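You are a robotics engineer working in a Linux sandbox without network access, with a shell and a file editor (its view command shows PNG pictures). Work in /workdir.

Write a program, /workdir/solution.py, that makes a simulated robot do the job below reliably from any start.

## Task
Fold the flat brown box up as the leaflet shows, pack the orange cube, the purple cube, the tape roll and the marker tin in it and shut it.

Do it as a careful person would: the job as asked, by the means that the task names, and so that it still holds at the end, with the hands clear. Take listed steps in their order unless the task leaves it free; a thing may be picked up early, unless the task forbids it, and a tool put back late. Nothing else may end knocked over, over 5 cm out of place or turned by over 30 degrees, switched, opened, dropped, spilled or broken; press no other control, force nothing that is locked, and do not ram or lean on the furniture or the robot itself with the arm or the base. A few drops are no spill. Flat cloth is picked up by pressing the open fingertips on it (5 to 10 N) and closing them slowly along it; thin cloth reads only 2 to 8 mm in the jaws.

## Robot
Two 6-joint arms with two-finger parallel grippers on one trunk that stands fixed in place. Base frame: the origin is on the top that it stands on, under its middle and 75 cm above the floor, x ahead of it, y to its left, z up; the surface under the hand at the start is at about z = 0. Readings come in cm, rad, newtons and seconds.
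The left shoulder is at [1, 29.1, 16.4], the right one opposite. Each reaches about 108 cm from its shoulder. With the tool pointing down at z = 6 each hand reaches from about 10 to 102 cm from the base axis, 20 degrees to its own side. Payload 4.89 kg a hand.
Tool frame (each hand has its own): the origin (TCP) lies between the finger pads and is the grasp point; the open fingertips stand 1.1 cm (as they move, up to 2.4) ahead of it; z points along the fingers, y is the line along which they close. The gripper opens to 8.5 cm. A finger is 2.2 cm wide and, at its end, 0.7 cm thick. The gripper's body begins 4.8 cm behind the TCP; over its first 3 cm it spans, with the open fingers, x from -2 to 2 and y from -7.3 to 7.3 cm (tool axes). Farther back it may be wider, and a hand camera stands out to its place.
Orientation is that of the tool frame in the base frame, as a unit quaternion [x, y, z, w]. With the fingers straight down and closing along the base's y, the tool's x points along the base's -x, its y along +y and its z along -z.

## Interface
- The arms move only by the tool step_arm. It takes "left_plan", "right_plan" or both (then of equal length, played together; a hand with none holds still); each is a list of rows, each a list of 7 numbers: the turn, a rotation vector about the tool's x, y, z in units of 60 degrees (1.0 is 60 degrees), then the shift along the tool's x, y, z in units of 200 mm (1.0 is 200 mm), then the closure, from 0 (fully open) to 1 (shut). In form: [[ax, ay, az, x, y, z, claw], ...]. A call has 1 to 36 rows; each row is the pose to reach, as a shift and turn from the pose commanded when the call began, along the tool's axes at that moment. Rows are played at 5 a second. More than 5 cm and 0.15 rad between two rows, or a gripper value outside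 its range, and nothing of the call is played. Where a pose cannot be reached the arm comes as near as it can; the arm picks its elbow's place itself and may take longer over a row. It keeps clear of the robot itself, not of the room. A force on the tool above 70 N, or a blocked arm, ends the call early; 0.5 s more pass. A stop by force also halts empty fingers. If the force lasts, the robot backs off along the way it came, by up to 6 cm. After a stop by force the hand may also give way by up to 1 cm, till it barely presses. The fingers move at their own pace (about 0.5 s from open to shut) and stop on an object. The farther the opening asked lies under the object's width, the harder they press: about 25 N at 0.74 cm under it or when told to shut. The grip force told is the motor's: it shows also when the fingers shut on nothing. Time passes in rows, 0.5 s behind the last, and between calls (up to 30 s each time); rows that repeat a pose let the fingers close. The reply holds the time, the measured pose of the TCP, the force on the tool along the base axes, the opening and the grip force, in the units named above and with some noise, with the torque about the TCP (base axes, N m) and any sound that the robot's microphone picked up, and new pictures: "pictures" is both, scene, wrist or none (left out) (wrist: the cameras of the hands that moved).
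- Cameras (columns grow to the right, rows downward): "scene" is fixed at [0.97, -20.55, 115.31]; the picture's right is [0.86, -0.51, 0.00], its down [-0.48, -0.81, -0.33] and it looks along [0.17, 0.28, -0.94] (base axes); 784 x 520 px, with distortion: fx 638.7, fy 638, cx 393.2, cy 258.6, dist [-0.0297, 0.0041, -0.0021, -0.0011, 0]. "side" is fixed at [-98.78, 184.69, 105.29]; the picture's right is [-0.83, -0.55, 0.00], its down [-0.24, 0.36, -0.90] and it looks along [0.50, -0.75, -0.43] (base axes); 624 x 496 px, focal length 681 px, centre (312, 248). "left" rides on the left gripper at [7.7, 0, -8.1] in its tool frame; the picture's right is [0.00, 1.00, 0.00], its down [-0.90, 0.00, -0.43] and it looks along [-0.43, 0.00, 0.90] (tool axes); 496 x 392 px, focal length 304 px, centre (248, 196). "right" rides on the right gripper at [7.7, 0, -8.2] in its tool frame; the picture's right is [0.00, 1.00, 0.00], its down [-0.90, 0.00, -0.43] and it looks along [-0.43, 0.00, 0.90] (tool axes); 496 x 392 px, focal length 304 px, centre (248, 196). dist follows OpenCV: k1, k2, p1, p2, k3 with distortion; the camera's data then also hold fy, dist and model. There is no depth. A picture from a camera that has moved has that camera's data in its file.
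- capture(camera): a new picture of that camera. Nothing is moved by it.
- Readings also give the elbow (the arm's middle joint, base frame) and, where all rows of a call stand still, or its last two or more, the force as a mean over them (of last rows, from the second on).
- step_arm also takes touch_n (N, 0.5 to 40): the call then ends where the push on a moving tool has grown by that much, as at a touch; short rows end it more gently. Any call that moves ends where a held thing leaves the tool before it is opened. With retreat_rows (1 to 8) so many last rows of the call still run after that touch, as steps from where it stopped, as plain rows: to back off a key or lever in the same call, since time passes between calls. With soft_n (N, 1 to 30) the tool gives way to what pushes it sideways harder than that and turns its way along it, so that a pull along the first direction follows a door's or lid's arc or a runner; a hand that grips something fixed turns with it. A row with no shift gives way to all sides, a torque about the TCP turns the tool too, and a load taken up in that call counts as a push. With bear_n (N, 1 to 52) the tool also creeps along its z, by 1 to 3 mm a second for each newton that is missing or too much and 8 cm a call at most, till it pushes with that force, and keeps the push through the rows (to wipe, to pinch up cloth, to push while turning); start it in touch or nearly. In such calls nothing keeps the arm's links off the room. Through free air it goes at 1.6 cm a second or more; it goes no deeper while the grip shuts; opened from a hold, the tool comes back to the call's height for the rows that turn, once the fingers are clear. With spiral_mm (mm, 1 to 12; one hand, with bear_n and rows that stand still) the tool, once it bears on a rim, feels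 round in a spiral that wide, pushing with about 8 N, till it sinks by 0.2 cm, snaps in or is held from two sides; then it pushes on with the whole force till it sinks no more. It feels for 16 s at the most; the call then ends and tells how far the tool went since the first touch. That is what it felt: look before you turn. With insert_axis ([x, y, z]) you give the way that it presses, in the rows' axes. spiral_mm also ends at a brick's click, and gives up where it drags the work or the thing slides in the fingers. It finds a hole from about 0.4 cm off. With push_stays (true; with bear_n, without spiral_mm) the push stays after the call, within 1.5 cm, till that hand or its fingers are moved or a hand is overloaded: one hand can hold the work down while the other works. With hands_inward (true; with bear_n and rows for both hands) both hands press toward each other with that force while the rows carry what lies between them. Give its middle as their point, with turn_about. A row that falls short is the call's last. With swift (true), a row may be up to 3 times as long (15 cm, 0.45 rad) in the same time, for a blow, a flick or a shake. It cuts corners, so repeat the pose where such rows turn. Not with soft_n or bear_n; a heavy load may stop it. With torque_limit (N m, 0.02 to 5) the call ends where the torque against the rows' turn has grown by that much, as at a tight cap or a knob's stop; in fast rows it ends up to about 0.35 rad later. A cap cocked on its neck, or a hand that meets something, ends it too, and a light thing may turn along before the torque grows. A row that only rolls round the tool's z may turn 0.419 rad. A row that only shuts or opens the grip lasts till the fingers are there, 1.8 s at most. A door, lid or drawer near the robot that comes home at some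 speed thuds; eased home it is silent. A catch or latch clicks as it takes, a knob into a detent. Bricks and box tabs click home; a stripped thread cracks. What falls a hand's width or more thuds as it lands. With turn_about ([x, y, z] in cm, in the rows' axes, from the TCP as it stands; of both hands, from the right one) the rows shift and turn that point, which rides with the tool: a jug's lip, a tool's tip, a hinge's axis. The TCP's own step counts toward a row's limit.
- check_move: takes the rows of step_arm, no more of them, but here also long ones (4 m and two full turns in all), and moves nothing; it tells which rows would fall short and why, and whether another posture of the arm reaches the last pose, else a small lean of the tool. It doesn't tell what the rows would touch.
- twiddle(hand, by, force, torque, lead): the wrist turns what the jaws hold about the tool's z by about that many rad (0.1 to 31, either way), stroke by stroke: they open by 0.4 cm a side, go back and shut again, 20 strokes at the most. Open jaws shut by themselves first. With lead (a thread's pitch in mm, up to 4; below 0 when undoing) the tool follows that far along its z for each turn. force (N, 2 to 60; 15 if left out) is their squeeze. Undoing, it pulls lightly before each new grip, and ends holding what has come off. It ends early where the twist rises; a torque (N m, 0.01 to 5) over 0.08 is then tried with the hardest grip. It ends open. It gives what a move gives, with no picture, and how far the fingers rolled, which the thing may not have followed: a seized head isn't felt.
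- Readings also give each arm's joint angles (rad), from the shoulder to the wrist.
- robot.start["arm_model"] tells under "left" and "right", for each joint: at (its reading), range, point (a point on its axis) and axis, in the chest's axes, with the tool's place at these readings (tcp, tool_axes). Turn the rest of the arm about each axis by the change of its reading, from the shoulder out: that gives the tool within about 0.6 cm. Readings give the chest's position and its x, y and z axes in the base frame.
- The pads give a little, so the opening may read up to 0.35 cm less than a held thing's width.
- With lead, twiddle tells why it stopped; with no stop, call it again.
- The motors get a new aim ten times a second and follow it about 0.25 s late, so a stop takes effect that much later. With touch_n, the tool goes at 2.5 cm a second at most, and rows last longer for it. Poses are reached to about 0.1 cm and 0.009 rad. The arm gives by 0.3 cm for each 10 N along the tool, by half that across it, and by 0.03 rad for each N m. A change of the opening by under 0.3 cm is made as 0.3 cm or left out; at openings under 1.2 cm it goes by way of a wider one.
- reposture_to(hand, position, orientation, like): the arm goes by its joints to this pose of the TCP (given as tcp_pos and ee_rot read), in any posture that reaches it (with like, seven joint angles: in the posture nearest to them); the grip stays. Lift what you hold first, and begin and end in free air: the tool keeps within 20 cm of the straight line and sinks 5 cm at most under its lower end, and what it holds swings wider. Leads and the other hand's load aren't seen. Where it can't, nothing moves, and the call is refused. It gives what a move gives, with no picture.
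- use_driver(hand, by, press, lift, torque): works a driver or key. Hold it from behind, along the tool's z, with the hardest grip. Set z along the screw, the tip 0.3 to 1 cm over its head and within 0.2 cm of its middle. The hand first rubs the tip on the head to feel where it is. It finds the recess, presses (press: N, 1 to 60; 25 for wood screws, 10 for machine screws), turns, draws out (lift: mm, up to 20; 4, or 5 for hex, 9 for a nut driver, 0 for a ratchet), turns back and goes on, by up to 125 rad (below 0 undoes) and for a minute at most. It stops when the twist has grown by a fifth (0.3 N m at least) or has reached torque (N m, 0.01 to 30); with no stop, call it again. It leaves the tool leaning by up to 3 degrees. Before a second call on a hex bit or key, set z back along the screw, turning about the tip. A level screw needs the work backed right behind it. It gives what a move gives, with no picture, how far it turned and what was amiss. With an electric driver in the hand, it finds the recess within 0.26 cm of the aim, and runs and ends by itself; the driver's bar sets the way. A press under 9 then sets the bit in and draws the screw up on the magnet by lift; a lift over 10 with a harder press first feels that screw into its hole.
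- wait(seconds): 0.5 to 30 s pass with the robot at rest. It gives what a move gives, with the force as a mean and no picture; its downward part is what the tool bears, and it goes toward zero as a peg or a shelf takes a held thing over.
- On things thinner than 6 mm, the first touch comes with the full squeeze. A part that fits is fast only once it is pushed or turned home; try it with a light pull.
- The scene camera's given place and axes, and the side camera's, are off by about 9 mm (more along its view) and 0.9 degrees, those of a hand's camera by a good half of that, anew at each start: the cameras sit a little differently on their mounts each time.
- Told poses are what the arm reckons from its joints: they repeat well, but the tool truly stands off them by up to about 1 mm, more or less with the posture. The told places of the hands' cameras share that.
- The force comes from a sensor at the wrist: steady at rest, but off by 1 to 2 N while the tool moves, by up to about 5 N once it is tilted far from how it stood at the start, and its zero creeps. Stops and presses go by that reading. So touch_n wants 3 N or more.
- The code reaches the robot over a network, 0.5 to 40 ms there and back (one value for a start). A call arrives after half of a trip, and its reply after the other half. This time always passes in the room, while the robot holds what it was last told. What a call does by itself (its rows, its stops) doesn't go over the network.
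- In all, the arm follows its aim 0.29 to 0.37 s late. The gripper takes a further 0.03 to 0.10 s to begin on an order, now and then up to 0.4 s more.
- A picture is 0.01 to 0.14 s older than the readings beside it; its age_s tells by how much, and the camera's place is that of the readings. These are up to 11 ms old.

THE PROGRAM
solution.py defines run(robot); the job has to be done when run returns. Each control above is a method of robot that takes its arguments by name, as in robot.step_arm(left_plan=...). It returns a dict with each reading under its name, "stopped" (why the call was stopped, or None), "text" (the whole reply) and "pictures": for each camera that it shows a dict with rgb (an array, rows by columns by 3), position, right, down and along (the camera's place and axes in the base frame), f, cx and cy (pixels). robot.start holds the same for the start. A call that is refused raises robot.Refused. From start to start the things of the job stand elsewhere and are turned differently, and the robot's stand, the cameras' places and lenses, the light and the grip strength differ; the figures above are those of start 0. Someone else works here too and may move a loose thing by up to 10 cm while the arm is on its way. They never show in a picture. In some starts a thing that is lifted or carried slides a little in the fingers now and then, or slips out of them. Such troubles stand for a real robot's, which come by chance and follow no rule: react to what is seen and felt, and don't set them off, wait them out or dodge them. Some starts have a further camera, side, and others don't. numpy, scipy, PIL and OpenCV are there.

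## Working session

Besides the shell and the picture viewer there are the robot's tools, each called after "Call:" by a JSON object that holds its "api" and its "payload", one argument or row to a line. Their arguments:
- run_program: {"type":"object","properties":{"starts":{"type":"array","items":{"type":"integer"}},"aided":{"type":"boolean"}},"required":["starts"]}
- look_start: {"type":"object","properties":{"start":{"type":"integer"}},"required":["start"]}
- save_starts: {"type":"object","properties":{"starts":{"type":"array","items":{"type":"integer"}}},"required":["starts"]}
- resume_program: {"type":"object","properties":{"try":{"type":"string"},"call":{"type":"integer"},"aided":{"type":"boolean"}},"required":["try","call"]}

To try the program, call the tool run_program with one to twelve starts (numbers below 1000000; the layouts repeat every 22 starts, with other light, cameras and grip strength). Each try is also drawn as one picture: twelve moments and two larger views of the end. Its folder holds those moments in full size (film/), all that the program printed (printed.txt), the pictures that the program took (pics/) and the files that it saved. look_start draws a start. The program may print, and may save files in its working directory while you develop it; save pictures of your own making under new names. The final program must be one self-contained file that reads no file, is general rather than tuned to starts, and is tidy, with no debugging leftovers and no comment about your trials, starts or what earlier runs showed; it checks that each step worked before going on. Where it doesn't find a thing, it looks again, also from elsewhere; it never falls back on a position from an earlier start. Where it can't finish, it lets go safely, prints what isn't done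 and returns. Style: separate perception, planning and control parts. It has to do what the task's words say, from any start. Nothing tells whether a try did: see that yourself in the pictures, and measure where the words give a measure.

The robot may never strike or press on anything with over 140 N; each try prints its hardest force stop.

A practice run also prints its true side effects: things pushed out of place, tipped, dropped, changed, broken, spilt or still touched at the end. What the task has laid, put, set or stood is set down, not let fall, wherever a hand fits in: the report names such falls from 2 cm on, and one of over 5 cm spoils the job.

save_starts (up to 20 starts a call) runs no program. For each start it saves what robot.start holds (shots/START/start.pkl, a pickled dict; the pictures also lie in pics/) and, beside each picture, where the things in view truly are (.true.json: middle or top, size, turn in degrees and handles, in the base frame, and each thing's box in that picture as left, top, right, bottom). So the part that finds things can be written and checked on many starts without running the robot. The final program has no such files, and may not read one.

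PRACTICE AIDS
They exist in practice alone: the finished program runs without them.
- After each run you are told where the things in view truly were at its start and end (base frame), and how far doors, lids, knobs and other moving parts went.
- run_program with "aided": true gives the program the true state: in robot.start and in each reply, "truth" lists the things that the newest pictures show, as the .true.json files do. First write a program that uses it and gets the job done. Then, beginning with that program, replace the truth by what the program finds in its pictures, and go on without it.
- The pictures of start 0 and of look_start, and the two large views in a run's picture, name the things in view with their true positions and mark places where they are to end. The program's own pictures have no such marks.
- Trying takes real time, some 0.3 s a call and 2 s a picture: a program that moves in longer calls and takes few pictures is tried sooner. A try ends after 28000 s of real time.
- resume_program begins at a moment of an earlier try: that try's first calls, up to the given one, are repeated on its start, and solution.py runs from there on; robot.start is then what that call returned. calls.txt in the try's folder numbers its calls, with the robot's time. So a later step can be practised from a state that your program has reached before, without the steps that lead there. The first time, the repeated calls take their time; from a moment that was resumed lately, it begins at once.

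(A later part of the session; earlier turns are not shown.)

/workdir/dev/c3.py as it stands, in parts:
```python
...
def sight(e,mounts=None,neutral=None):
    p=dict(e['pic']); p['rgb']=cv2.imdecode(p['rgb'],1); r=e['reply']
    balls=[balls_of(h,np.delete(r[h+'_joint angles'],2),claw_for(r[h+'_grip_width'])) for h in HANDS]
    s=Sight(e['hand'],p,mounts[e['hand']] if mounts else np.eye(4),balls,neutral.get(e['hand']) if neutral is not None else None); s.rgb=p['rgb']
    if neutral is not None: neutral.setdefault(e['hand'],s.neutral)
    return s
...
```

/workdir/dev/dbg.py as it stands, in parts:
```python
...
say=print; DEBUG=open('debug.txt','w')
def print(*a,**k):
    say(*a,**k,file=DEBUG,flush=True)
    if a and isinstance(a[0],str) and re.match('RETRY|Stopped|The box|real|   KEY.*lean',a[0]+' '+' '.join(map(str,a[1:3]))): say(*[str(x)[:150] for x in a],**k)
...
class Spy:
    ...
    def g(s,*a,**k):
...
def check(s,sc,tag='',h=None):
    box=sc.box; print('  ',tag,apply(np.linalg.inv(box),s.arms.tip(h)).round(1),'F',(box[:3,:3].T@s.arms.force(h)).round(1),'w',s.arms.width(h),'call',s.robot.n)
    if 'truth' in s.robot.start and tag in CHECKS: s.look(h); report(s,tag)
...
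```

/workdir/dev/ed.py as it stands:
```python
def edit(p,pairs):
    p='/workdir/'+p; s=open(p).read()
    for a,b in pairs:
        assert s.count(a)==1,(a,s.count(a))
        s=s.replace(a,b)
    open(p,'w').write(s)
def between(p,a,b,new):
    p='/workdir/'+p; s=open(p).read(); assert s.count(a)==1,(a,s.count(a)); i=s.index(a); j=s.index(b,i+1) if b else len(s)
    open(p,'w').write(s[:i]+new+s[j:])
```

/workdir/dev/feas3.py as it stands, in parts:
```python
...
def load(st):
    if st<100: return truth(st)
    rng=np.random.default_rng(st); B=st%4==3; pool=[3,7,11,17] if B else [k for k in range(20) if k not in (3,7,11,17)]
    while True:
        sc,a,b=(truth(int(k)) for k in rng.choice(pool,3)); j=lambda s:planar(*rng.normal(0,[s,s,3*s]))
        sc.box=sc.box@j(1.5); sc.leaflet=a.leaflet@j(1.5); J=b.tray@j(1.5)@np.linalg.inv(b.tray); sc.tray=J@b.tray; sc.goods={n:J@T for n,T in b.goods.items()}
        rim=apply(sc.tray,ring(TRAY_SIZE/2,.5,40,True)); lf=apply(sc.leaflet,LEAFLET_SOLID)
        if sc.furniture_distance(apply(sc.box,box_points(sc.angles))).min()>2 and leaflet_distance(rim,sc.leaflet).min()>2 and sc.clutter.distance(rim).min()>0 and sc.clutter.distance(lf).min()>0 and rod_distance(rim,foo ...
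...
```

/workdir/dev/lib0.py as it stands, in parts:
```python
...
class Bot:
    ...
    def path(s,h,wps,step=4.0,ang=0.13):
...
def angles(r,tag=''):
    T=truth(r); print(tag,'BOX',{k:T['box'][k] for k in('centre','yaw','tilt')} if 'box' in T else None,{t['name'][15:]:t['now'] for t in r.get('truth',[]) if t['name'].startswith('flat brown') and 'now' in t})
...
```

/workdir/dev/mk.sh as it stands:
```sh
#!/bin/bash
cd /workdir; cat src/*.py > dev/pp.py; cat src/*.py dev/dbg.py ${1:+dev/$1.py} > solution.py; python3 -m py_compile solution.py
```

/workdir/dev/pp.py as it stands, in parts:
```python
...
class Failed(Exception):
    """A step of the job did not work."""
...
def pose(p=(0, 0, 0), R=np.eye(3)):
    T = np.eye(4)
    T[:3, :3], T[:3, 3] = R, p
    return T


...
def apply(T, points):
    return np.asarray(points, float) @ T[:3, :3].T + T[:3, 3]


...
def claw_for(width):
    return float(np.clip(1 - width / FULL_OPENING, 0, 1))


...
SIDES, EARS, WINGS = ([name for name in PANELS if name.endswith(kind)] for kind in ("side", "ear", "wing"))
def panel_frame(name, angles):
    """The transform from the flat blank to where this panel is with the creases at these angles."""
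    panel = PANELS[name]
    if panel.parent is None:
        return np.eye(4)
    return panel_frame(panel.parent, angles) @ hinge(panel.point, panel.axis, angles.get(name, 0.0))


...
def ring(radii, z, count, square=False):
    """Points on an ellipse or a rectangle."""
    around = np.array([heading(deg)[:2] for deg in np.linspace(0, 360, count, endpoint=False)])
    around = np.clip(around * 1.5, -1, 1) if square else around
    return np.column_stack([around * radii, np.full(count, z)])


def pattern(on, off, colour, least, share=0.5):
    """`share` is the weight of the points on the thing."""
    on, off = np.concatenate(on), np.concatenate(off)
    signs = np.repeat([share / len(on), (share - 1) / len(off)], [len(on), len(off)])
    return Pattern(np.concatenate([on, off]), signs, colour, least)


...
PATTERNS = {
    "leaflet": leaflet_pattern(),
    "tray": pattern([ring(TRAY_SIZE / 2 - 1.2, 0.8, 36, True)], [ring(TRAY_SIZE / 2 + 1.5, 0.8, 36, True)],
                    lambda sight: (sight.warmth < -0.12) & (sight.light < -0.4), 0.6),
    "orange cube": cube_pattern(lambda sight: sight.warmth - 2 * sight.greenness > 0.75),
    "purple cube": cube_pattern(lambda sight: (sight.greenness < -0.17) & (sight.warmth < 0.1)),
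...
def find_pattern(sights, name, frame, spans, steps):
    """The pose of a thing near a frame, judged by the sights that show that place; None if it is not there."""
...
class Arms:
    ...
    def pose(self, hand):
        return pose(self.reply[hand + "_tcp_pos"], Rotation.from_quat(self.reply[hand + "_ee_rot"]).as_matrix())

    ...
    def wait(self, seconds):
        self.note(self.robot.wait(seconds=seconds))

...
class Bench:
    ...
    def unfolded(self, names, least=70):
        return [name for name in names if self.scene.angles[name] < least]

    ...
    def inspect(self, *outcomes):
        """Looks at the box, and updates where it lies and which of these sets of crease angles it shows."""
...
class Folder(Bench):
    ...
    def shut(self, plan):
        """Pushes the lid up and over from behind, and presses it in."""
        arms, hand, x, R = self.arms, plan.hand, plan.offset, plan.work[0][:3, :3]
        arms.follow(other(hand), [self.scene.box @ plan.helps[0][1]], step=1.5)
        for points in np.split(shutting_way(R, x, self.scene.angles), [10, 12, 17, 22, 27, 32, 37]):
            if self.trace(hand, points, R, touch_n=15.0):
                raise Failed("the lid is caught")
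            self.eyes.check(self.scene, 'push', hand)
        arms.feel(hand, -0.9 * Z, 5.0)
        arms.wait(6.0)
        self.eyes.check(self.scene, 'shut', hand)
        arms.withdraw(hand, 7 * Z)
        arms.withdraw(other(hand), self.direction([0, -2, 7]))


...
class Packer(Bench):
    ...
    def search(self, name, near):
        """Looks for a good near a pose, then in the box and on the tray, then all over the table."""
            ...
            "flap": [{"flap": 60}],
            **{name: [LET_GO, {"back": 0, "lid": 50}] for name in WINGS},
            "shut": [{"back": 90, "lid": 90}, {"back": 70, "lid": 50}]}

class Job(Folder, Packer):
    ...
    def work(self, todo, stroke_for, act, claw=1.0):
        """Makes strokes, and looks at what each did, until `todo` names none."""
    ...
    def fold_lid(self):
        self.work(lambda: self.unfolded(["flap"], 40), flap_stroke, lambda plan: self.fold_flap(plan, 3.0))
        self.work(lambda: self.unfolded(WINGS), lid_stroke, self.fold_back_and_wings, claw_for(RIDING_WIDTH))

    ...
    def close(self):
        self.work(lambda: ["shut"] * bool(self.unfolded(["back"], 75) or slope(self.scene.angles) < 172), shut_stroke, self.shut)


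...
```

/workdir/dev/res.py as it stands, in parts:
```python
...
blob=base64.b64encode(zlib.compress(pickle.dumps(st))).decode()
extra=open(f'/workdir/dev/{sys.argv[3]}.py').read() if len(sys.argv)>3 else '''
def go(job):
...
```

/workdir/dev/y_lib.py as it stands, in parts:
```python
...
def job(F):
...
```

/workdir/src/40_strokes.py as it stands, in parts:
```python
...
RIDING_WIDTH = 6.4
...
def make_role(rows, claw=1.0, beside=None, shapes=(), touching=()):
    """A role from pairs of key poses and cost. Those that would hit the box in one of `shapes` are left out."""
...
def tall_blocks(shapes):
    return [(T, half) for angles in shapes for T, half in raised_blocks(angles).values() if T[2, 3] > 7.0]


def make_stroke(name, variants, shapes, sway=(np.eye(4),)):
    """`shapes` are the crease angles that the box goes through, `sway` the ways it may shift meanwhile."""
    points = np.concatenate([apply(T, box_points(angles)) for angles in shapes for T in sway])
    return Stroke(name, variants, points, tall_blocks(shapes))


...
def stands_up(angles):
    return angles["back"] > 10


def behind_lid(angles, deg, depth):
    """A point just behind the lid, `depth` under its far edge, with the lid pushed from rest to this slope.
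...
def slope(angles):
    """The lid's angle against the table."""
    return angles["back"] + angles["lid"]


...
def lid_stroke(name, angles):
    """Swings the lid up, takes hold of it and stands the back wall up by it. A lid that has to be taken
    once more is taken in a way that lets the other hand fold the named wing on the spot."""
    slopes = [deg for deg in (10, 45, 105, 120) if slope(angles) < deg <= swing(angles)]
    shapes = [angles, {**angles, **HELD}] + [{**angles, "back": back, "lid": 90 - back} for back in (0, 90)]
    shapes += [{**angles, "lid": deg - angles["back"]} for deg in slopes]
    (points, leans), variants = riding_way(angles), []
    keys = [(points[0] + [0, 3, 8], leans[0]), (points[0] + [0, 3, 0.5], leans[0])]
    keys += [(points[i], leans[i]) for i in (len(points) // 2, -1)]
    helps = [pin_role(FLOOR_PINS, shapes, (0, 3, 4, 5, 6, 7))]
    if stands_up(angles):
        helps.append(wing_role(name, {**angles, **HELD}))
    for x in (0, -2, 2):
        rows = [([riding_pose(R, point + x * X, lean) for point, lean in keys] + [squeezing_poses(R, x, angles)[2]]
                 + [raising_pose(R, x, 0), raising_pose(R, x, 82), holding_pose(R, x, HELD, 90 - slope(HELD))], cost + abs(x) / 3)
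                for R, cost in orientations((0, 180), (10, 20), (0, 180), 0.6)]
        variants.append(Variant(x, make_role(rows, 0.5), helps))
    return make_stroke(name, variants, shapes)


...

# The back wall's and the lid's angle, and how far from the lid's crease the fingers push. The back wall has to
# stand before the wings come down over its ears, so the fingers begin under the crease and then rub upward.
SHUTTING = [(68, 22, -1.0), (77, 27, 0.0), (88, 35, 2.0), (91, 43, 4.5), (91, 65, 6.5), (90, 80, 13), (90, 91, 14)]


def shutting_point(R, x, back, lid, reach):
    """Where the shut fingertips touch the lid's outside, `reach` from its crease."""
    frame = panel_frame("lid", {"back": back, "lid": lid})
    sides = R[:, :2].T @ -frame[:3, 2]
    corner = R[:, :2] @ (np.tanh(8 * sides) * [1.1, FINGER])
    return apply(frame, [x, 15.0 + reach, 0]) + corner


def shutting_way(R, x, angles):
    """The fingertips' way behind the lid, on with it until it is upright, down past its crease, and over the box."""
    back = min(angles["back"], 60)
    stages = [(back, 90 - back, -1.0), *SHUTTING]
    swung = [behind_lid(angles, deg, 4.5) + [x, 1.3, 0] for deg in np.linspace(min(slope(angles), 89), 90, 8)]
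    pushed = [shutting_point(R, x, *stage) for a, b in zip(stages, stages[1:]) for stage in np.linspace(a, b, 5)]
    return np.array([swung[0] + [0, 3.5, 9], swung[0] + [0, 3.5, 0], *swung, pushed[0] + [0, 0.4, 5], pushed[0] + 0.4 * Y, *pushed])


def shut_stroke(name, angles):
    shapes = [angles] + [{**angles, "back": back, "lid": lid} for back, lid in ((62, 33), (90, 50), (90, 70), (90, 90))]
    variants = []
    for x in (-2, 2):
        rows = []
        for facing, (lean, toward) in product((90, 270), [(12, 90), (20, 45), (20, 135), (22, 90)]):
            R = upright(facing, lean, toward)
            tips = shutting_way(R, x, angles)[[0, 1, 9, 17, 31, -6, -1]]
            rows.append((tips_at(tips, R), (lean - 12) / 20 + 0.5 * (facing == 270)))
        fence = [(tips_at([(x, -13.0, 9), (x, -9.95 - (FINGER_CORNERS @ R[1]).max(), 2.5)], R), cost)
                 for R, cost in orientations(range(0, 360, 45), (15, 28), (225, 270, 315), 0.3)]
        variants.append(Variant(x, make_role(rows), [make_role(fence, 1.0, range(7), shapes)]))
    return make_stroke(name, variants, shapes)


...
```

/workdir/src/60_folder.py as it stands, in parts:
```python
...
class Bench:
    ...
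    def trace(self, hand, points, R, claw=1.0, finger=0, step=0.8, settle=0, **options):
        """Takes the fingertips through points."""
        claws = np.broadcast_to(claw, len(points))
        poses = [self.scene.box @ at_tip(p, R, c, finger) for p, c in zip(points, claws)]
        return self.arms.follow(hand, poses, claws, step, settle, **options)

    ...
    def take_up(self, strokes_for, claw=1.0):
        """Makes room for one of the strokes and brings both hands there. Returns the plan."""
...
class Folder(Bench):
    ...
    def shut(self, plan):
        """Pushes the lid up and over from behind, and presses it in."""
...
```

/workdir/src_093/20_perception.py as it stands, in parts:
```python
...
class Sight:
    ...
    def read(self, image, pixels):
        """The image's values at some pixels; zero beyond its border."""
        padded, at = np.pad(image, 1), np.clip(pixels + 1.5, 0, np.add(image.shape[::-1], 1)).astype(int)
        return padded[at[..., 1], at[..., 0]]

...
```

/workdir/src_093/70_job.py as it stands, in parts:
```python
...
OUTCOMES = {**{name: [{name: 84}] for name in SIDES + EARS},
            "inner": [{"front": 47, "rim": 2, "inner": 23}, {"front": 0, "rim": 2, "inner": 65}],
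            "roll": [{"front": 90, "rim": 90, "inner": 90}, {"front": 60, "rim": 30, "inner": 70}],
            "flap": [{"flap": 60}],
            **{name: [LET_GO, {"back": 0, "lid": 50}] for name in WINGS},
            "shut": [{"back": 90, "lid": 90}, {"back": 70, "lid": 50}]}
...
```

```bash
cd /workdir && cut -c1-200 runs/095_start8/debug.txt | head -60
```

```text
plan shut left 1.5 1.3 off -2 z [-0.  -0.2 -1. ] t 1094
   confirm 1.0 0.88 122.0 0.22 0.1
      T confirm_box Lside=89.2 Lwing=87.1 RFE=89.6 Rside=89.3 err=(-0.1, -0.0, 0, 0) flap=104.2 front=89.4 inner=89.1 lid=29.8 rim=90.1
   push [-2.  15.2 17.9] F [-0.1 -0.8  0.1] w 0.0 call 470
      T push Rwing=87.3 back=39.5 err=(-0.1, -0.0, 0, 0) lid=49.5
RETRY the lid is caught
   view left 0.77 0
   fit 1.0 0.92 141.5 {'back': 10, 'lid': 27}
     = find_box True call 476 log 3 ([28.9, -12.1], 15)
      T find_box LBE=84.0 RBE=84.2 back=10.5 err=(-0.0, -0.2, 0, 0)
plan shut left 1.5 1.3 off 2 z [-0.  -0.2 -1. ] t 1123
   confirm 0.97 0.86 55.5 0.23 0.0
      T confirm_box err=(-0.2, 0.0, 0, 0) lid=25.0
   push [ 2.  15.6 17.2] F [-0.8 -1.2 -1. ] w 0.0 call 483
      T push err=(-0.1, 0.1, 0, 0) lid=55.2
RETRY the lid is caught
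   view left 0.78 0
   fit 1.0 0.91 148.0 {'back': 10, 'lid': 26}
     = find_box True call 489 log 7 ([28.5, -13.5], 11)
      T find_box err=(-0.0, -0.1, 0, 0)
plan shut left 1.5 1.3 off -2 z [-0.  -0.2 -1. ] t 1158
   confirm 0.97 0.87 70.5 0.19 0.1
      T confirm_box err=(-0.1, 0.0, 0, 0) lid=24.8
   push [-2.  15.6 17.2] F [-0.6 -1.  -0.4] w 0.0 call 496
      T push err=(-0.1, 0.0, 0, 0) lid=55.4
RETRY the lid is caught
   view left 0.78 0
   fit 1.0 0.92 134.0 {'back': 9, 'lid': 26}
     = find_box True call 502 log 11 ([28.4, -14.8], 6)
      T find_box err=(0.0, -0.2, 0, 0)
  move to [ 32. -17.] 20.0 for shut 1.5
   confirm 1.0 0.79 35.0 0.12 0.2
      T confirm_box err=(-0.1, -0.1, 0, 0)
   view right 0.74 0
   fit 1.0 0.87 117.5 {}
     = find_box True call 511 log 13 ([32.1, -16.8], 20)
      T find_box err=(0.1, -0.1, 0, 0)
plan shut left 1.5 1.3 off -2 z [-0.  -0.2 -1. ] t 1213
   confirm 0.98 0.76 65.0 0.19 0.2
      T confirm_box LFE=89.6 err=(-0.0, 0.1, 0, 0) lid=23.9
   push [-2.  16.4 15.1] F [-0.9 -0.8 -0.1] w 0.0 call 518
      T push err=(0.0, 0.2, 0, 0) lid=57.1
RETRY the lid is caught
   view left 0.77 0
   fit 0.42 0.54 88.5 {'back': 62, 'lid': 66}
     = find_box False call 524 log 17 ([32.0, -16.7], 20)
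      T find_box back=6.0 err=(-5.8, 10.7, -49, 0)
   view left 0.71 0
   fit 1.0 0.92 196.5 {'back': 7, 'lid': 23}
     = find_box True call 527 log 18 ([44.1, -15.2], 68)
      T find_box err=(-0.1, -0.1, -1, 0)
real 279.28245091438293
```

```bash
cd /workdir && cat > dev/tmp.py <<'EOF'
import sys; sys.path.insert(0,'/workdir/dev')
from ed import *
between('src/40_strokes.py',"# The back wall's and the lid's angle, and how far from","def shutting_point",'''# The back wall's and the lid's angle, and how far from the lid's crease the fingers push. The back wall has to
# stand before the wings come down over its ears, so the fingers go down to the crease and then rub upward.
SHUTTING = [(55, 35, 14), (55, 35, 1.3), (73, 36, 3.2), (91, 43, 4.5), (91, 65, 6.5), (90, 80, 13), (90, 91, 14)]
LEAST_BACK = 34  # a back wall that rests lower than this would not rise under that push


''')
between('src/40_strokes.py',"def shutting_way","def shut_stroke",'''def shutting_way(R, x, angles):
    """The fingertips' way down behind the lid, on with its edge until it is upright, and through those stages."""
    swung = [behind_lid(angles, deg, 4.5) + [x, 1.3, 0] for deg in np.linspace(min(slope(angles), 89), 90, 8)]
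    pushed = [shutting_point(R, x, *stage) for a, b in zip(SHUTTING, SHUTTING[1:]) for stage in np.linspace(a, b, 5)]
    return np.array([swung[0] + [0, 3.5, 9], swung[0] + [0, 3.5, 0], *swung, *pushed])


''')
edit('src/40_strokes.py',[("[[0, 1, 9, 17, 31, -6, -1]]","[[0, 1, 10, 15, 25, -5, -1]]"),
("    if stands_up(angles):\n        helps.append","    if stands_up(angles) and name in WINGS:\n        helps.append")])
edit('src/60_folder.py',[("[10, 12, 17, 22, 27, 32, 37]","[15, 20, 25, 30]")])
edit('src/70_job.py',[("self.work(lambda: self.unfolded(WINGS), lid_stroke, self.fold_back_and_wings, claw_for(RIDING_WIDTH))",
"""self.work(lambda: self.unfolded(WINGS) or self.unfolded(["back"], LEAST_BACK), lid_stroke,
                  self.fold_back_and_wings, claw_for(RIDING_WIDTH))"""),
("for name in WINGS},\n","for name in WINGS + [\"back\"]},\n")])
EOF
python3 dev/tmp.py; cat > dev/t_lid.py <<'EOF'
def go(job):
    job.inspect({'back':25,'lid':30}); job.fold_lid(); job.close(); say('done')
EOF
python3 dev/res.py 086_start8 84 t_lid && bash dev/mk.sh state
cat > dev/tin5.py <<'EOF'
import sys; sys.path.insert(0,'/workdir/dev')
from c3 import *
import pp,glob,os
SC=[]
pp.print=lambda *a,**k: SC.append(a[-1])
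P=PATTERNS['marker tin']
V={'old':P._replace(least=0.1),
   'tint':P._replace(least=0.1,colour=lambda s:(s.light>-1.4)&(np.abs(s.warmth)<0.17)),
   'tint2':P._replace(least=0.1,colour=lambda s:(s.light>-1.7)&(np.abs(s.warmth)<0.2)),
   'label':pattern([ring(1.4,2.9,16),ring(0.8,2.9,8)],[ring(2.3,2.9,16),ring(2.9,2.9,16)],P.colour,0.1)}
PATTERNS.update(V)
res={k:([],[]) for k in V}; ims=[]
for r in [os.path.basename(p) for p in sorted(glob.glob('/workdir/runs/093_*')+glob.glob('/workdir/runs/086_*'))]:
    L=load(r)
    for i,e in enumerate(L):
        if e['tag'] not in ('search','take','put','count_goods') or not e['truth']: continue
        s=sight(e,e['mounts'],{k:v for k,v in e['neutral'].items() if v is not None})
        c=s.pose[:3,3]; a=s.pose[:3,2]; g=c-a*c[2]/a[2]
        tr=next((t for t in e['truth'] if t['name']=='marker tin'),None); line=[]
        for k in V:
            T=find_pattern([s],k,pose((g[0],g[1],0.35)),(16,16,0),(0.6,0.6,10)); m=float(SC[-1])
            if T is None: line.append(None); continue
            good=tr is not None and np.linalg.norm(T[:2,3]-tr['centre'][:2])<1.2
            res[k][not good].append(m); line.append((m,round(float(np.linalg.norm(T[:2,3]-tr['centre'][:2])),1) if tr else None))
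        if tr is not None and (line[0] is None or line[0][0]<0.78) and np.linalg.norm(tr['centre'][:2]-g[:2])<8: print(r,i,e['tag'],line)
for k in res: print(k,'true',len(res[k][0]),sorted(res[k][0])[:40],'\n  false',sorted(res[k][1])[-15:])
EOF
OMP_NUM_THREADS=1 python3 dev/tin5.py
```

```text
resume at call 462 confirm_box
086_start11 72 take [(0.57, 10.3), (0.53, 10.3), (0.54, 10.2), (0.79, 0.7)]
093_start23 74 take [(0.75, 23.8), (1.0, 0.2), (1.0, 0.2), (0.88, 0.1)]
093_start23 76 take [(0.7, 23.6), (1.0, 0.1), (1.0, 0.1), (0.79, 0.2)]
093_start23 78 take [(0.72, 23.6), (1.0, 0.1), (1.0, 0.2), (0.84, 0.1)]
093_start23 80 take [(0.75, 23.6), (1.0, 0.1), (1.0, 0.1), (0.89, 0.3)]
093_start23 82 take [(0.69, 23.6), (1.0, 0.1), (1.0, 0.1), (0.89, 0.1)]
093_start23 84 take [(0.75, 23.7), (1.0, 0.1), (1.0, 0.1), (0.88, 0.1)]
093_start32 76 take [(0.72, 0.0), (1.0, 0.1), (1.0, 0.1), (0.97, 0.2)]
093_start34 70 take [(0.7, 10.8), (0.8, 0.2), (0.8, 0.2), (0.92, 0.7)]
093_start36 82 take [(0.51, 17.8), (0.82, 0.3), (0.86, 0.4), (0.74, 0.2)]
093_start38 77 take [(0.62, 0.4), (1.0, 0.3), (1.0, 0.3), (0.61, 1.3)]
093_start38 79 take [(0.53, 0.1), (1.0, 0.2), (1.0, 0.2), (0.68, 0.6)]
093_start38 81 take [(0.46, 8.8), (1.0, 0.2), (1.0, 0.2), (0.52, 0.8)]
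old true 96 [0.5, 0.53, 0.56, 0.62, 0.72, 0.72, 0.72, 0.78, 0.78, 0.78, 0.81, 0.81, 0.81, 0.82, 0.82, 0.84, 0.84, 0.84, 0.84, 0.86, 0.88, 0.88, 0.88, 0.88, 0.88, 0.88, 0.88, 0.88, 0.9, 0.91, 0.91, 0.91, 0.91, 0.91, 0.91, 0.92, 0.94, 0.94, 0.94, 0.94] 
  false [0.61, 0.61, 0.61, 0.64, 0.67, 0.68, 0.69, 0.7, 0.7, 0.71, 0.72, 0.75, 0.75, 0.75, 0.8]
tint true 106 [0.78, 0.8, 0.82, 0.82, 0.84, 0.84, 0.85, 0.88, 0.88, 0.88, 0.92, 0.94, 0.94, 0.97, 1.0, 1.0, 1.0, 1.0, 1.0, 1.0, 1.0, 1.0, 1.0, 1.0, 1.0, 1.0, 1.0, 1.0, 1.0, 1.0, 1.0, 1.0, 1.0, 1.0, 1.0, 1.0, 1.0, 1.0, 1.0, 1.0] 
  false [0.56, 0.57, 0.57, 0.6, 0.6, 0.6, 0.61, 0.61, 0.62, 0.62, 0.62, 0.66, 0.68, 0.69, 0.71]
tint2 true 106 [0.64, 0.8, 0.84, 0.84, 0.84, 0.85, 0.86, 0.88, 0.88, 0.88, 0.91, 0.91, 0.94, 0.94, 0.94, 0.96, 0.97, 0.97, 0.97, 0.97, 1.0, 1.0, 1.0, 1.0, 1.0, 1.0, 1.0, 1.0, 1.0, 1.0, 1.0, 1.0, 1.0, 1.0, 1.0, 1.0, 1.0, 1.0, 1.0, 1.0] 
  false [0.59, 0.6, 0.6, 0.61, 0.62, 0.62, 0.62, 0.62, 0.64, 0.66, 0.68, 0.7, 0.71, 0.72, 0.81]
label true 103 [0.52, 0.59, 0.62, 0.66, 0.66, 0.66, 0.67, 0.68, 0.68, 0.69, 0.69, 0.69, 0.69, 0.69, 0.69, 0.69, 0.69, 0.69, 0.69, 0.69, 0.69, 0.69, 0.69, 0.69, 0.69, 0.69, 0.69, 0.69, 0.7, 0.7, 0.7, 0.71, 0.71, 0.71, 0.71, 0.72, 0.72, 0.72, 0.72, 0.72] 
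  false [0.74, 0.75, 0.75, 0.75, 0.75, 0.76, 0.78, 0.81, 0.81, 0.83, 0.83, 0.85, 0.88, 0.89, 0.89]
```

Call:
{"api": "resume_program", "payload": {
  "try": "086_start8",
  "call": 462,
  "aided": true
}}

```text
start 8: the program ran to its end; ended at 1439 s after 170 calls; force stops 0; side effects: none; picture: runs/096_start8/film.png
truly, at the start (base frame, cm): flat brown box middle [10.9, 21.5, 0.2], turned -23.0 degrees; orange cube middle [1.5, -16.3, 2.1], turned 23.0 degrees; flat brown box inside top [11.0, 21.6, 0.3], turned -23.0 degrees; purple cube middle [10.6, -13.7, 2.1], turned 11.0 degrees; marker tin middle [13.5, -23.8, 1.9], turned 16.0 degrees; test lamp switch middle [41.7, -41.1, 3.0], turned to 7.0 degrees (shut -7.0, open 7.0); violet test lamp middle [43.6, -38.6, 4.2], turned 142.0 degrees; tracker power switch middle [44.5, -55.0, 5.1], turned to -7.0 degrees (shut -7.0, open 7.0); flat box leaflet middle [47.3, 18.7, 13.3], turned -84.0 degrees; log key middle [44.5, -60.0, 4.8], slid to -0.0 (shut 0.0, open 0.5); blue marker box middle [66.5, -47.0, 3.4], turned -102.0 degrees; mailer box lid middle [74.0, 5.3, 7.5], turned to -0.0 degrees (shut 0.0, open 125.0); large mailer box middle [77.2, 5.2, 4.1], turned -91.0 degrees
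truly, at the end (base frame, cm): flat brown box middle [28.9, -11.6, 0.2], turned 15.0 degrees; orange cube middle [26.3, -16.2, 2.0], turned 44.0 degrees; flat brown box inside top [28.9, -11.4, 0.3], turned 15.0 degrees; purple cube middle [33.6, -14.3, 2.0], turned 59.0 degrees; tape roll middle [24.5, -8.9, 1.3], turned 13.0 degrees; marker tin middle [31.6, -7.2, 1.8], turned -90.0 degrees; flat brown box lid flap middle [23.7, 8.6, 19.6], turned to 104.2 degrees (shut 90.0, open 0.0); flat brown box right lid wing middle [33.4, 7.2, 12.0], turned to 87.1 degrees (shut 90.0, open 0.0); flat brown box lid middle [24.2, 6.5, 10.8], turned to 36.5 degrees (shut 90.0, open 0.0); flat brown box left lid wing middle [15.9, 2.6, 12.0], turned to 86.8 degrees (shut 90.0, open 0.0); flat brown box right back ear middle [32.9, -0.4, 2.7], turned to 84.2 degrees (shut 90.0, open 0.0); flat brown box right side middle [38.1, -9.2, 2.7], turned to 89.2 degrees (shut 90.0, open 0.0); flat brown box wall top middle [31.4, -20.9, 5.2], turned to 89.4 degrees (shut 90.0, open 0.0); flat brown box back wall middle [25.9, 0.2, 1.3], turned to 26.6 degrees (shut 90.0, open 0.0); flat brown box left back ear middle [20.0, -3.7, 2.7], turned to 84.0 degrees (shut 90.0, open 0.0); flat brown box inner wall middle [31.3, -20.5, 2.7], turned to 89.8 degrees (shut 90.0, open 0.0)
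truly, parts that move: test lamp switch turns from -7 (shut) to 7 (open) degrees: 7 at the start, 7 to 7 on the way, 7 at the end; tracker power switch turns from -7 (shut) to 7 (open) degrees: -7 at the start, -7 to -7 on the way, -7 at the end; log key slides from 0 (shut) to 5 (open) mm: -0 at the start, -0 to -0 on the way, -0 at the end; mailer box lid turns from 0 (shut) to 125 (open) degrees: -0 at the start, -0 to -0 on the way, -0 at the end; flat brown box wall top turns from 90 (shut) to 0 (open) degrees: 90.1 at the start, 89.4 to 90.1 on the way, 89.4 at the end; flat brown box front wall turns from 90 (shut) to 0 (open) degrees: 89.4 at the start, 89.4 to 89.4 on the way, 89.4 at the end; flat brown box inner wall turns from 90 (shut) to 0 (open) degrees: 89.1 at the start, 89.1 to 89.8 on the way, 89.8 at the end; flat brown box lid flap turns from 90 (shut) to 0 (open) degrees: 104.2 at the start, 104.1 to 172 on the way, 104.2 at the end
FAILED back: it does not stay folded
real 572.8404684066772
```

```bash
cd /workdir && cut -c1-200 runs/096_start8/debug.txt | head -70
```

```text
   view left 0.78 0
   fit 1.0 0.92 134.0 {'back': 24, 'lid': 31}
     = find_box True call 465 log 0 ([28.8, -11.8], 15)
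      T find_box LBE=84.0 Lside=89.2 RBE=84.2 Rside=89.3 Rwing=87.3 err=(0.0, -0.1, 0, 0) flap=104.2 front=89.4 inner=89.1 rim=90.1
plan back left 3.0 3.0 off 0 z [ 0.  -0.2 -1. ] t 1098
   confirm 1.0 0.88 143.0 0.06 0.0
      T confirm_box LFE=89.6 err=(-0.0, -0.2, 0, 0) lid=29.8
   press [-9.4 -5.2 40. ] [-4.  -3.4 41.1] [-0.01  0.    0.  ]
   pin [ 0.1 -5.5  0.3] [ 0.  0. -1.] [-4.  -3.4 41.1]
   bears False [-0.   -0.6  -0.15]
   on [ 0.  21.8 16.1] F [-0.9 -1.2 -0.3] w 6.45 call 478
      T on Lwing=87.1 err=(-0.1, -0.1, 0, 0) lid=32.0
   ridden [ 0.1 10.4 22.7] F [-0.7 -1.5 -0.3] w 6.45 call 480
      T ridden RFE=89.6 err=(-0.1, -0.1, 0, 0) lid=49.7
   press [ 1.5  0.3 25.2] [ 1.4  0.4 25.5] [ 0.   -0.01  0.  ]
   grip 0.48 15.5
   height [ 0.25 -0.92  2.46] [-2.5 -1.3  2.6]
   pull 0.0 [ 0.5  1.2 -3.7] 0.84
   back up [ 0.1  9.4 22.5] F [-0.4  0.2 -7. ] w 0.84 call 496
      T back up err=(-0.1, -0.1, 1, 0) flap=159.1 lid=18.5
   held [ 0.  17.6 20.6] F [-0.6 -2.3 -1.2] w 0.48 call 500
      T held err=(-0.0, -0.2, 0, 0) flap=172.0 lid=33.7
   view left 0.76 0
   fit 1.0 0.88 113.5 {'back': 27, 'lid': 34, 'flap': 104}
     = find_box True call 505 log 7 ([28.9, -11.9], 15)
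      T find_box back=27.0 err=(0.0, -0.2, 0, 0) flap=104.2
plan back left 3.0 3.0 off 0 z [ 0.  -0.2 -1. ] t 1178
   confirm 1.0 0.88 169.0 0.08 0.1
      T confirm_box err=(-0.0, -0.1, 0, 0)
   press [-9.6 -5.3 40.3] [-3.6 -3.4 38.3] [-0.01 -0.01  0.  ]
   pin [ 0.  -5.5  0.3] [ 0.  0. -1.] [-3.6 -3.4 38.3]
   bears False [-0.   -0.6  -0.15]
   on [ 0.  20.  17.6] F [-1.  -1.  -0.4] w 6.4 call 518
      T on err=(-0.1, -0.1, 1, 0) lid=36.3
   ridden [ 0.  10.4 22.8] F [-0.3 -1.2 -0.8] w 6.4 call 520
      T ridden err=(-0.1, -0.1, 1, 0) lid=50.8
   press [ 0.2 -1.2 23.3] [ 1.3  0.4 25.2] [ 0.    0.   -0.01]
   grip 0.48 25.8
   height [ 0.25 -0.88  2.54] [-0.5 -1.3  2.3]
   back up [-0.   9.4 22.4] F [-1.3  0.4 -4.9] w 0.71 call 535
      T back up err=(-0.1, -0.1, 1, 0) flap=162.5 lid=20.1
   held [-0.  17.6 20.7] F [-0.4 -2.3 -1.1] w 0.48 call 539
      T held err=(-0.1, -0.2, 0, 0) flap=172.0 lid=33.9
   view left 0.77 0
   fit 1.0 0.88 115.0 {'back': 27, 'lid': 35, 'flap': 104}
     = find_box True call 544 log 14 ([28.9, -11.8], 15)
      T find_box err=(-0.0, -0.2, 0, 0) flap=104.2
plan back left 3.0 3.0 off 0 z [ 0.  -0.2 -1. ] t 1254
   confirm 1.0 0.87 170.0 0.05 0.1
      T confirm_box err=(-0.0, -0.2, 0, 0) lid=35.8
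   press [-9.5 -4.5 40.1] [-3.7 -2.3 38.8] [-0.01 -0.01  0.  ]
   pin [ 0.  -5.5  0.3] [ 0.  0. -1.] [-3.7 -2.3 38.8]
   bears False [-0.   -0.6  -0.15]
   on [ 0.  19.9 17.7] F [-1.  -1.1 -0.5] w 6.4 call 557
      T on err=(-0.0, -0.2, 0, 0) lid=37.6
   ridden [-0.  10.5 22.7] F [-0.6 -1.5 -1. ] w 6.4 call 559
      T ridden err=(-0.0, -0.2, 0, 0) lid=52.2
   press [ 1.3  1.  25.3] [ 0.1 -1.2 23.4] [0.   0.   0.01]
   grip 0.48 8.7
   grip 0.57 4.6
   grip 0.61 5.6
   height [ 0.    0.03 -0.41] [-0.3 -1.7  2. ]
   pull 0.0 [-1.3  2.4  2.1] 1.91
   pull 0.25 [ 0.   1.5 -1.6] 1.89
   pull 0.5 [-2.4  1.  -3.1] 1.85
   back up [-0.   9.4 20.3] F [-0.1  0.9 -5.2] w 1.72 call 582
      T back up err=(-0.0, -0.2, 0, 0) flap=157.9 lid=16.0
   held [ 0.  17.  18.3] F [-0.6 -1.9  0.1] w 1.36 call 586
      T held err=(-0.0, -0.2, 0, 0) flap=159.9 lid=46.2
   view left 0.76 0
```

```bash
cd /workdir && sed -i 's/lambda sight: (sight.light > -0.5) \& (np.abs(sight.warmth) < 0.17), 0.72)/lambda sight: (sight.light > -1.4) \& (np.abs(sight.warmth) < 0.17), 0.74)/' src/20_perception.py && grep -n "0.74)" src/20_perception.py; cat > dev/g1.py <<'EOF'
import pickle,re,sys,glob
for d in sorted(glob.glob('/workdir/runs/093_*')):
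    t=open(d+'/debug.txt').read(); m=re.search(r'ridden .* call (\d+)',t)
    if not m: continue
    n=int(m[1]); C=pickle.load(open(d+'/calls.pkl','rb')); h=re.search(r'plan \w+ wing (\w+)',t)[1]
    print(d[-7:],' '.join(f"{r[h+'_grip_width']:.2f}/{r[h+'_gripper_force']:.0f}" for k,name,o,r in C if n+3<k<n+48))
    print('     goods',re.findall(r'took (\w+) \w+ ([\d.]+) ([\d.]+)',t))
EOF
python3 dev/g1.py
```

```text
123:                          lambda sight: (sight.light > -1.4) & (np.abs(sight.warmth) < 0.17), 0.74),
start20 3.08/1 3.08/1 3.08/1 2.80/0 2.34/2 1.57/2 1.01/2 1.01/2 0.84/18 1.23/22 1.23/23 0.84/17 0.84/17 0.80/17 0.80/17 0.80/17 0.88/18 1.01/20 1.19/23 1.29/23 1.33/23 1.05/21 0.80/17 0.80/17 0.80/17 0.80/17 0.80/16 0.80/16 0.80/16 0.80/17 0.80/16 0.80/17 0.80/16 0.88/17 1.05/22 1.36/23 1.68/23 1.71/22 1.29/22 0.84/17 0.80/16
     goods [('orange', '3.43', '22.9'), ('purple', '3.39', '22.7'), ('tape', '5.04', '22.6'), ('marker', '4.83', '22.5')]
start23 3.04/0 3.08/0 3.08/1 2.79/1 2.44/1 1.65/2 1.12/2 1.08/2 0.88/29 0.99/33 0.99/33 0.84/28 0.84/27 0.84/28 0.84/28 0.84/27 0.84/27 0.84/27 0.84/27 0.84/28 0.92/30 1.03/34 1.03/35 1.03/35 0.88/28 0.84/27 0.84/27 0.84/27 0.84/27 0.84/27 0.84/27 0.84/27 0.84/27 0.84/26 0.84/27 0.84/27 0.88/27 0.92/29 0.92/29 0.92/29 0.92/30
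     goods [('orange', '3.41', '41.0'), ('purple', '3.41', '40.2'), ('tape', '4.99', '39.3'), ('marker', '4.8', '40.8')]
start26 3.04/1 3.04/1 3.04/1 2.76/1 2.29/2 1.72/2 1.69/2 1.12/2 1.12/1 0.88/22 1.09/30 1.09/31 0.88/22 0.83/22 0.83/22 0.83/22 0.83/21 0.83/21 0.83/21 0.83/22 0.91/24 1.04/29 1.12/31 1.12/32 0.91/24 0.83/21 0.83/21 0.83/21 0.83/21 0.83/21 0.83/22 0.83/21 0.83/22 0.83/21 0.83/21 0.83/21 0.83/21 0.88/23 0.99/26 1.09/30 1.12/31
     goods [('orange', '3.41', '39.3'), ('purple', '3.41', '40.4'), ('tape', '5.07', '40.0'), ('marker', '4.84', '39.6')]
start27 2.96/0 2.99/1 3.04/1 2.75/0 2.45/0 2.48/1 1.56/2 0.88/2 0.92/4 0.92/4 1.36/1 0.88/11 1.48/21 1.51/21 0.92/16 0.88/17 0.88/16 0.88/16 0.88/16 0.88/16 0.88/15 0.88/17 0.88/16 0.95/17 1.09/20 1.24/21 1.28/21 1.04/19 0.88/16 0.88/16 0.88/15 0.88/16 0.88/16 0.88/16 0.88/16 0.88/16 0.88/16 0.88/16 0.88/16 0.95/18 1.09/20
     goods [('orange', '3.43', '20.8'), ('purple', '3.4', '20.4'), ('tape', '5.03', '20.5'), ('marker', '4.85', '21.3')]
start32 3.01/1 3.04/1 3.04/1 2.75/1 2.27/2 1.63/1 1.15/0 0.91/3 0.96/1 0.88/39 0.91/40 0.91/40 0.88/39 0.88/39 0.88/38 0.88/38 0.88/38 0.88/38 0.88/37 0.88/38 0.88/38 0.88/39 0.91/39 0.91/40 0.91/39 0.88/38 0.88/38 0.88/38 0.88/38 0.88/38 0.88/38 0.88/38 0.88/38 0.88/37 0.88/38 0.88/37 0.88/38 0.88/38 0.88/39 0.91/39 0.91/39
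     goods [('orange', '3.39', '43.9'), ('purple', '3.39', '44.0'), ('tape', '5.09', '43.6'), ('marker', '4.88', '43.6')]
start34 3.04/1 3.04/0 3.04/1 2.80/0 2.40/1 1.64/2 1.12/2 1.12/2 0.84/4 0.84/4 1.36/1 0.80/14 1.72/24 1.72/23 1.20/21 0.76/12 0.76/11 0.76/11 0.76/11 0.76/12 0.76/11 0.76/11 0.76/12 0.84/13 1.00/17 1.20/22 1.32/24 1.08/19 0.76/12 0.72/11 0.72/11 0.72/11 0.72/11 0.72/11 0.72/11 0.72/11 0.72/11 0.72/11 0.76/12 0.92/15 1.24/22
     goods [('orange', '3.4', '24.2'), ('purple', '3.4', '23.4'), ('tape', '5.08', '23.4'), ('marker', '4.84', '23.7')]
start36 3.01/0 3.04/1 3.04/1 2.76/1 2.27/1 1.68/2 1.15/2 0.88/9 0.88/9 1.40/0 0.88/15 1.23/34 1.29/34 0.88/32 0.88/32 0.88/31 0.88/31 0.88/31 0.88/31 0.88/31 0.88/31 0.88/31 0.88/32 0.91/32 0.91/33 0.91/32 0.88/32 0.88/31 0.88/31 0.88/31 0.88/32 0.88/31 0.88/32 0.88/32 0.88/31 0.88/30 0.88/30 0.88/31 0.91/32 0.91/32 0.91/33
     goods [('orange', '3.39', '33.8'), ('purple', '3.39', '33.4'), ('tape', '5.04', '33.8'), ('marker', '4.83', '34.1')]
start38 3.04/0 3.08/1 3.08/1 2.81/1 2.24/1 1.44/2 1.12/2 1.12/2 0.88/24 1.08/32 1.12/33 0.88/24 0.84/24 0.84/24 0.84/23 0.84/23 0.84/23 0.84/23 0.88/24 0.96/27 1.04/30 1.08/32 1.08/32 0.92/26 0.84/23 0.84/23 0.84/23 0.84/24 0.84/24 0.84/24 0.84/24 0.84/23 0.84/23 0.84/24 0.92/25 0.96/27 1.00/28 1.00/29 1.00/29 0.88/24 0.84/24
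     goods [('orange', '3.4', '41.8'), ('purple', '3.4', '41.9'), ('tape', '5.08', '41.3'), ('marker', '4.8', '41.5')]
start39 2.95/1 2.99/1 2.99/1 2.74/1 2.45/1 1.58/2 1.12/1 1.12/2 0.83/23 1.01/37 1.01/38 0.83/31 0.83/31 0.83/30 0.83/30 0.79/30 0.83/31 0.86/32 0.86/33 0.86/33 0.86/32 0.83/31 0.79/30 0.79/31 0.79/31 0.83/31 0.83/30 0.79/30 0.79/30 0.79/31 0.79/30 0.79/30 0.86/31 0.86/32 0.86/33 0.86/33 0.86/32 0.83/30 0.83/30 0.83/30 0.83/30
     goods [('orange', '3.38', '40.5'), ('purple', '3.38', '40.8'), ('tape', '5.04', '40.4'), ('marker', '4.82', '40.5')]
start41 3.01/1 3.01/1 3.01/2 2.69/0 2.45/0 1.61/1 1.12/1 1.08/2 0.88/32 0.94/34 0.94/34 0.88/33 0.88/32 0.88/31 0.88/32 0.88/31 0.88/31 0.88/32 0.88/32 0.88/31 0.91/32 0.91/33 0.91/34 0.91/33 0.88/32 0.88/31 0.88/31 0.88/31 0.88/31 0.88/32 0.88/31 0.88/32 0.88/32 0.88/31 0.88/30 0.88/31 0.88/32 0.91/33 0.91/33 0.91/32 0.91/33
     goods [('orange', '3.39', '39.7'), ('purple', '3.39', '40.0'), ('tape', '4.97', '39.9'), ('marker', '4.79', '39.5')]
```

```bash
cd /workdir && cat > dev/tmp.py <<'EOF'
import sys; sys.path.insert(0,'/workdir/dev')
from ed import *
between('src/40_strokes.py',"# The back wall's and the lid's angle, and how far from","def shutting_point",'''# The back wall's and the lid's angle, and how far from the lid's crease the fingers push. The back wall has to
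# stand before the wings come down over its ears, so the fingers begin under the crease and then rub upward.
SHUTTING = [(68, 22, -1.0), (77, 27, 0.0), (88, 35, 2.0), (91, 43, 4.5), (91, 65, 6.5), (90, 80, 13), (90, 91, 14)]


''')
between('src/40_strokes.py',"def shutting_way","def shut_stroke",'''def shutting_way(R, x, angles):
    """The fingertips' way down behind the lid, level from there to its crease, and on through those stages."""
    back, edge = min(angles["back"], 60), apply(panel_frame("lid", angles), [0, 33.7, 0])
    stages = [(back, 90 - back, -1.0), *SHUTTING]
    pushed = [shutting_point(R, x, *stage) for a, b in zip(stages, stages[1:]) for stage in np.linspace(a, b, 5)]
    behind = pushed[0] + max(edge[1] + 4.0 - pushed[0][1], 4.0) * Y
    return np.array([behind + 9 * Z, behind, *pushed])


''')
edit('src/40_strokes.py',[("[[0, 1, 10, 15, 25, -5, -1]]","[[0, 1, 2, 12, 22, -5, -1]]"),
("    if stands_up(angles) and name in WINGS:\n        helps.append","    if stands_up(angles):\n        helps.append"),
("""[make_role(fence, 1.0, range(7), shapes)]))
    return make_stroke(name, variants, shapes)""","""[make_role(fence, 1.0, range(7), shapes)]))
    return make_stroke(name, variants, shapes)._replace(tall=tall_blocks(shapes[1:]))""")])
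edit('src/60_folder.py',[("[15, 20, 25, 30]","[2, 3, 7, 12, 17, 22, 27]")])
edit('src/70_job.py',[("""self.work(lambda: self.unfolded(WINGS) or self.unfolded(["back"], LEAST_BACK), lid_stroke,
                  self.fold_back_and_wings, claw_for(RIDING_WIDTH))""","self.work(lambda: self.unfolded(WINGS), lid_stroke, self.fold_back_and_wings, claw_for(RIDING_WIDTH))"),
("for name in WINGS + [\"back\"]},\n","for name in WINGS},\n")])
EOF
python3 dev/tmp.py; cat > dev/t_shut.py <<'EOF'
def go(job):
    job.inspect({'back':job.scene.angles['back'],'lid':job.scene.angles['lid']})
    job.shut(job.take_up(lambda:[shut_stroke('shut',job.scene.angles)])); job.inspect(*OUTCOMES['shut']); say('done')
EOF
python3 dev/res.py 086_start8 84 t_shut && bash dev/mk.sh state
```

```text
resume at call 462 confirm_box
```

Call:
{"api": "resume_program", "payload": {
  "try": "086_start8",
  "call": 462,
  "aided": true
}}

```text
start 8: the program ran to its end; ended at 1128 s after 21 calls; force stops 0; side effects: parcel lid is still touched; picture: runs/097_start8/film.png
truly, at the start (base frame, cm): flat brown box middle [10.9, 21.5, 0.2], turned -23.0 degrees; orange cube middle [1.5, -16.3, 2.1], turned 23.0 degrees; flat brown box inside top [11.0, 21.6, 0.3], turned -23.0 degrees; purple cube middle [10.6, -13.7, 2.1], turned 11.0 degrees; marker tin middle [13.5, -23.8, 1.9], turned 16.0 degrees; test lamp switch middle [41.7, -41.1, 3.0], turned to 7.0 degrees (shut -7.0, open 7.0); violet test lamp middle [43.6, -38.6, 4.2], turned 142.0 degrees; tracker power switch middle [44.5, -55.0, 5.1], turned to -7.0 degrees (shut -7.0, open 7.0); flat box leaflet middle [47.3, 18.7, 13.3], turned -84.0 degrees; log key middle [44.5, -60.0, 4.8], slid to -0.0 (shut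 0.0, open 0.5); blue marker box middle [66.5, -47.0, 3.4], turned -102.0 degrees; mailer box lid middle [74.0, 5.3, 7.5], turned to -0.0 degrees (shut 0.0, open 125.0); large mailer box middle [77.2, 5.2, 4.1], turned -91.0 degrees
truly, at the end (base frame, cm): flat brown box middle [28.8, -12.4, 0.2], turned 15.0 degrees; orange cube middle [26.2, -17.0, 2.0], turned 45.0 degrees; flat brown box inside top [28.8, -12.2, 0.3], turned 15.0 degrees; purple cube middle [33.5, -15.1, 2.0], turned 59.0 degrees; tape roll middle [24.4, -9.7, 1.3], turned 14.0 degrees; marker tin middle [31.5, -8.0, 1.8], turned -90.0 degrees; flat brown box lid middle [26.3, -3.2, 13.4], turned to 48.1 degrees (shut 90.0, open 0.0); flat brown box wall top middle [31.4, -21.7, 5.2], turned to 89.6 degrees (shut 90.0, open 0.0); flat brown box lid flap middle [27.6, -7.7, 21.3], turned to 103.3 degrees (shut 90.0, open 0.0); flat brown box right lid wing middle [35.6, -2.7, 13.2], turned to 87.3 degrees (shut 90.0, open 0.0); flat brown box front wall middle [31.5, -22.0, 2.7], turned to 89.4 degrees (shut 90.0, open 0.0); flat brown box inner wall middle [31.3, -21.3, 2.7], turned to 89.6 degrees (shut 90.0, open 0.0); flat brown box left lid wing middle [18.1, -7.5, 13.2], turned to 87.1 degrees (shut 90.0, open 0.0); flat brown box back wall middle [25.9, -1.6, 2.3], turned to 59.7 degrees (shut 90.0, open 0.0); flat brown box right back ear middle [32.7, -1.3, 2.7], turned to 87.3 degrees (shut 90.0, open 0.0); flat brown box left back ear middle [19.9, -4.8, 2.7], turned to 87.3 degrees (shut 90.0, open 0.0)
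truly, parts that move: test lamp switch turns from -7 (shut) to 7 (open) degrees: 7 at the start, 7 to 7 on the way, 7 at the end; tracker power switch turns from -7 (shut) to 7 (open) degrees: -7 at the start, -7 to -7 on the way, -7 at the end; log key slides from 0 (shut) to 5 (open) mm: -0 at the start, -0 to -0 on the way, -0 at the end; mailer box lid turns from 0 (shut) to 125 (open) degrees: -0 at the start, -0 to -0 on the way, -0 at the end; flat brown box wall top turns from 90 (shut) to 0 (open) degrees: 90.1 at the start, 89.6 to 90.1 on the way, 89.6 at the end; flat brown box front wall turns from 90 (shut) to 0 (open) degrees: 89.4 at the start, 89.4 to 90.5 on the way, 89.4 at the end; flat brown box inner wall turns from 90 (shut) to 0 (open) degrees: 89.1 at the start, 89.1 to 89.6 on the way, 89.6 at the end; flat brown box lid flap turns from 90 (shut) to 0 (open) degrees: 104.2 at the start, 103.3 to 104.2 on the way, 103.3 at the end
FAILED the lid is caught
real 41.734925508499146
```

```bash
cd /workdir && cut -c1-200 runs/097_start8/debug.txt | head -70
```

```text
   view left 0.78 0
   fit 1.0 0.92 134.5 {'back': 24, 'lid': 31}
     = find_box True call 465 log 0 ([28.9, -11.8], 15)
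      T find_box LBE=84.0 Lside=89.2 RBE=84.2 Rside=89.3 Rwing=87.3 err=(0.0, -0.1, 0, 0) flap=104.2 front=89.4 inner=89.1 rim=90.1
plan shut left 1.5 0.9 off 2 z [-0.2 -0.2 -0.9] t 1098
   confirm 0.91 0.85 85.0 0.12 0.0
      T confirm_box Lwing=87.1 err=(-0.0, -0.0, 0, 0) lid=29.8
   push [ 1.9 29.4  1. ] F [-0.8 -1.4  1.4] w 0.0 call 471
      T push back=24.5 err=(-0.0, -0.0, 0, 0)
   push [ 1.8 15.7  0.9] F [-0.1 -0.5  0.1] w 0.0 call 473
      T push back=41.4 err=(-0.0, -0.0, 0, 0) lid=52.8
   push [ 1.8 13.   3.6] F [-0.9  1.2  0.9] w 0.0 call 475
      T push LBE=87.5 RBE=87.6 back=62.6 err=(-0.1, 0.2, 1, 0) lid=43.3
   push [ 1.6 12.3  5. ] F [-0.6  0.5 -0.7] w 0.0 call 477
      T push back=71.1 err=(0.1, 0.0, 0, 3)
   push [ 1.4 10.4  6.8] F [-0.3  7.1  0.6] w 0.0 call 479
      T push LBE=90.0 RBE=90.0 back=90.5 err=(0.2, 0.0, -1, 8)
real 41.734925508499146
```

```bash
cd /workdir && cat > dev/tmp.py <<'EOF'
import sys; sys.path.insert(0,'/workdir/dev')
from ed import *
between('src/40_strokes.py',"# The back wall's and the lid's angle, and how far from","def shutting_point",'''# The back wall's and the lid's angle, and how far above the lid's crease the fingers push. The back wall has to
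# stand before the wings come down over its ears, so it is first pushed upright by itself and let back a little.
STANDING = [(60, 30, -1.0), (75, 15, -1.0), (90, 0, -1.0)]
SHUTTING = [(68, 22, -1.0), (46, 40, -1.0), (50, 35, 1.3), (73, 36, 3.2), (91, 43, 4.5), (91, 65, 6.5), (90, 80, 13), (90, 91, 14)]


''')
between('src/40_strokes.py',"def shutting_way","def shut_stroke",'''def shutting_way(R, x, stages):
    return np.array([shutting_point(R, x, *stage) for a, b in zip(stages, stages[1:]) for stage in np.linspace(a, b, 5)])


def standing_way(R, x, angles):
    """The fingertips' way down behind the lid, level from there to its crease, and on till the back wall stands."""
    back, edge = min(angles["back"], 60), apply(panel_frame("lid", angles), [0, 33.7, 0])
    pushed = shutting_way(R, x, [(back, 90 - back, -1.0), *STANDING])
    behind = pushed[0] + max(edge[1] + 4.0 - pushed[0, 1], 4.0) * Y
    return np.array([behind + 9 * Z, behind, *pushed])


''')
edit('src/40_strokes.py',[("tips = shutting_way(R, x, angles)[[0, 1, 2, 12, 22, -5, -1]]","tips = [*standing_way(R, x, angles)[[0, 1, 2, -1]], *(shutting_point(R, x, *SHUTTING[i]) for i in (4, 6, 7))]")])
edit('src/60_folder.py',[("""        for points in np.split(shutting_way(R, x, self.scene.angles), [2, 3, 7, 12, 17, 22, 27]):
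""","""        if self.trace(hand, standing_way(R, x, self.scene.angles), R, touch_n=15.0):
            raise Failed("the back wall is caught")
        arms.wait(5.0)
        self.eyes.check(self.scene, 'push', hand)
        for points in np.split(shutting_way(R, x, SHUTTING), [5, 10, 15, 20, 25]):
""")])
EOF
python3 dev/tmp.py; bash dev/mk.sh state
```

```text
(no output)
```

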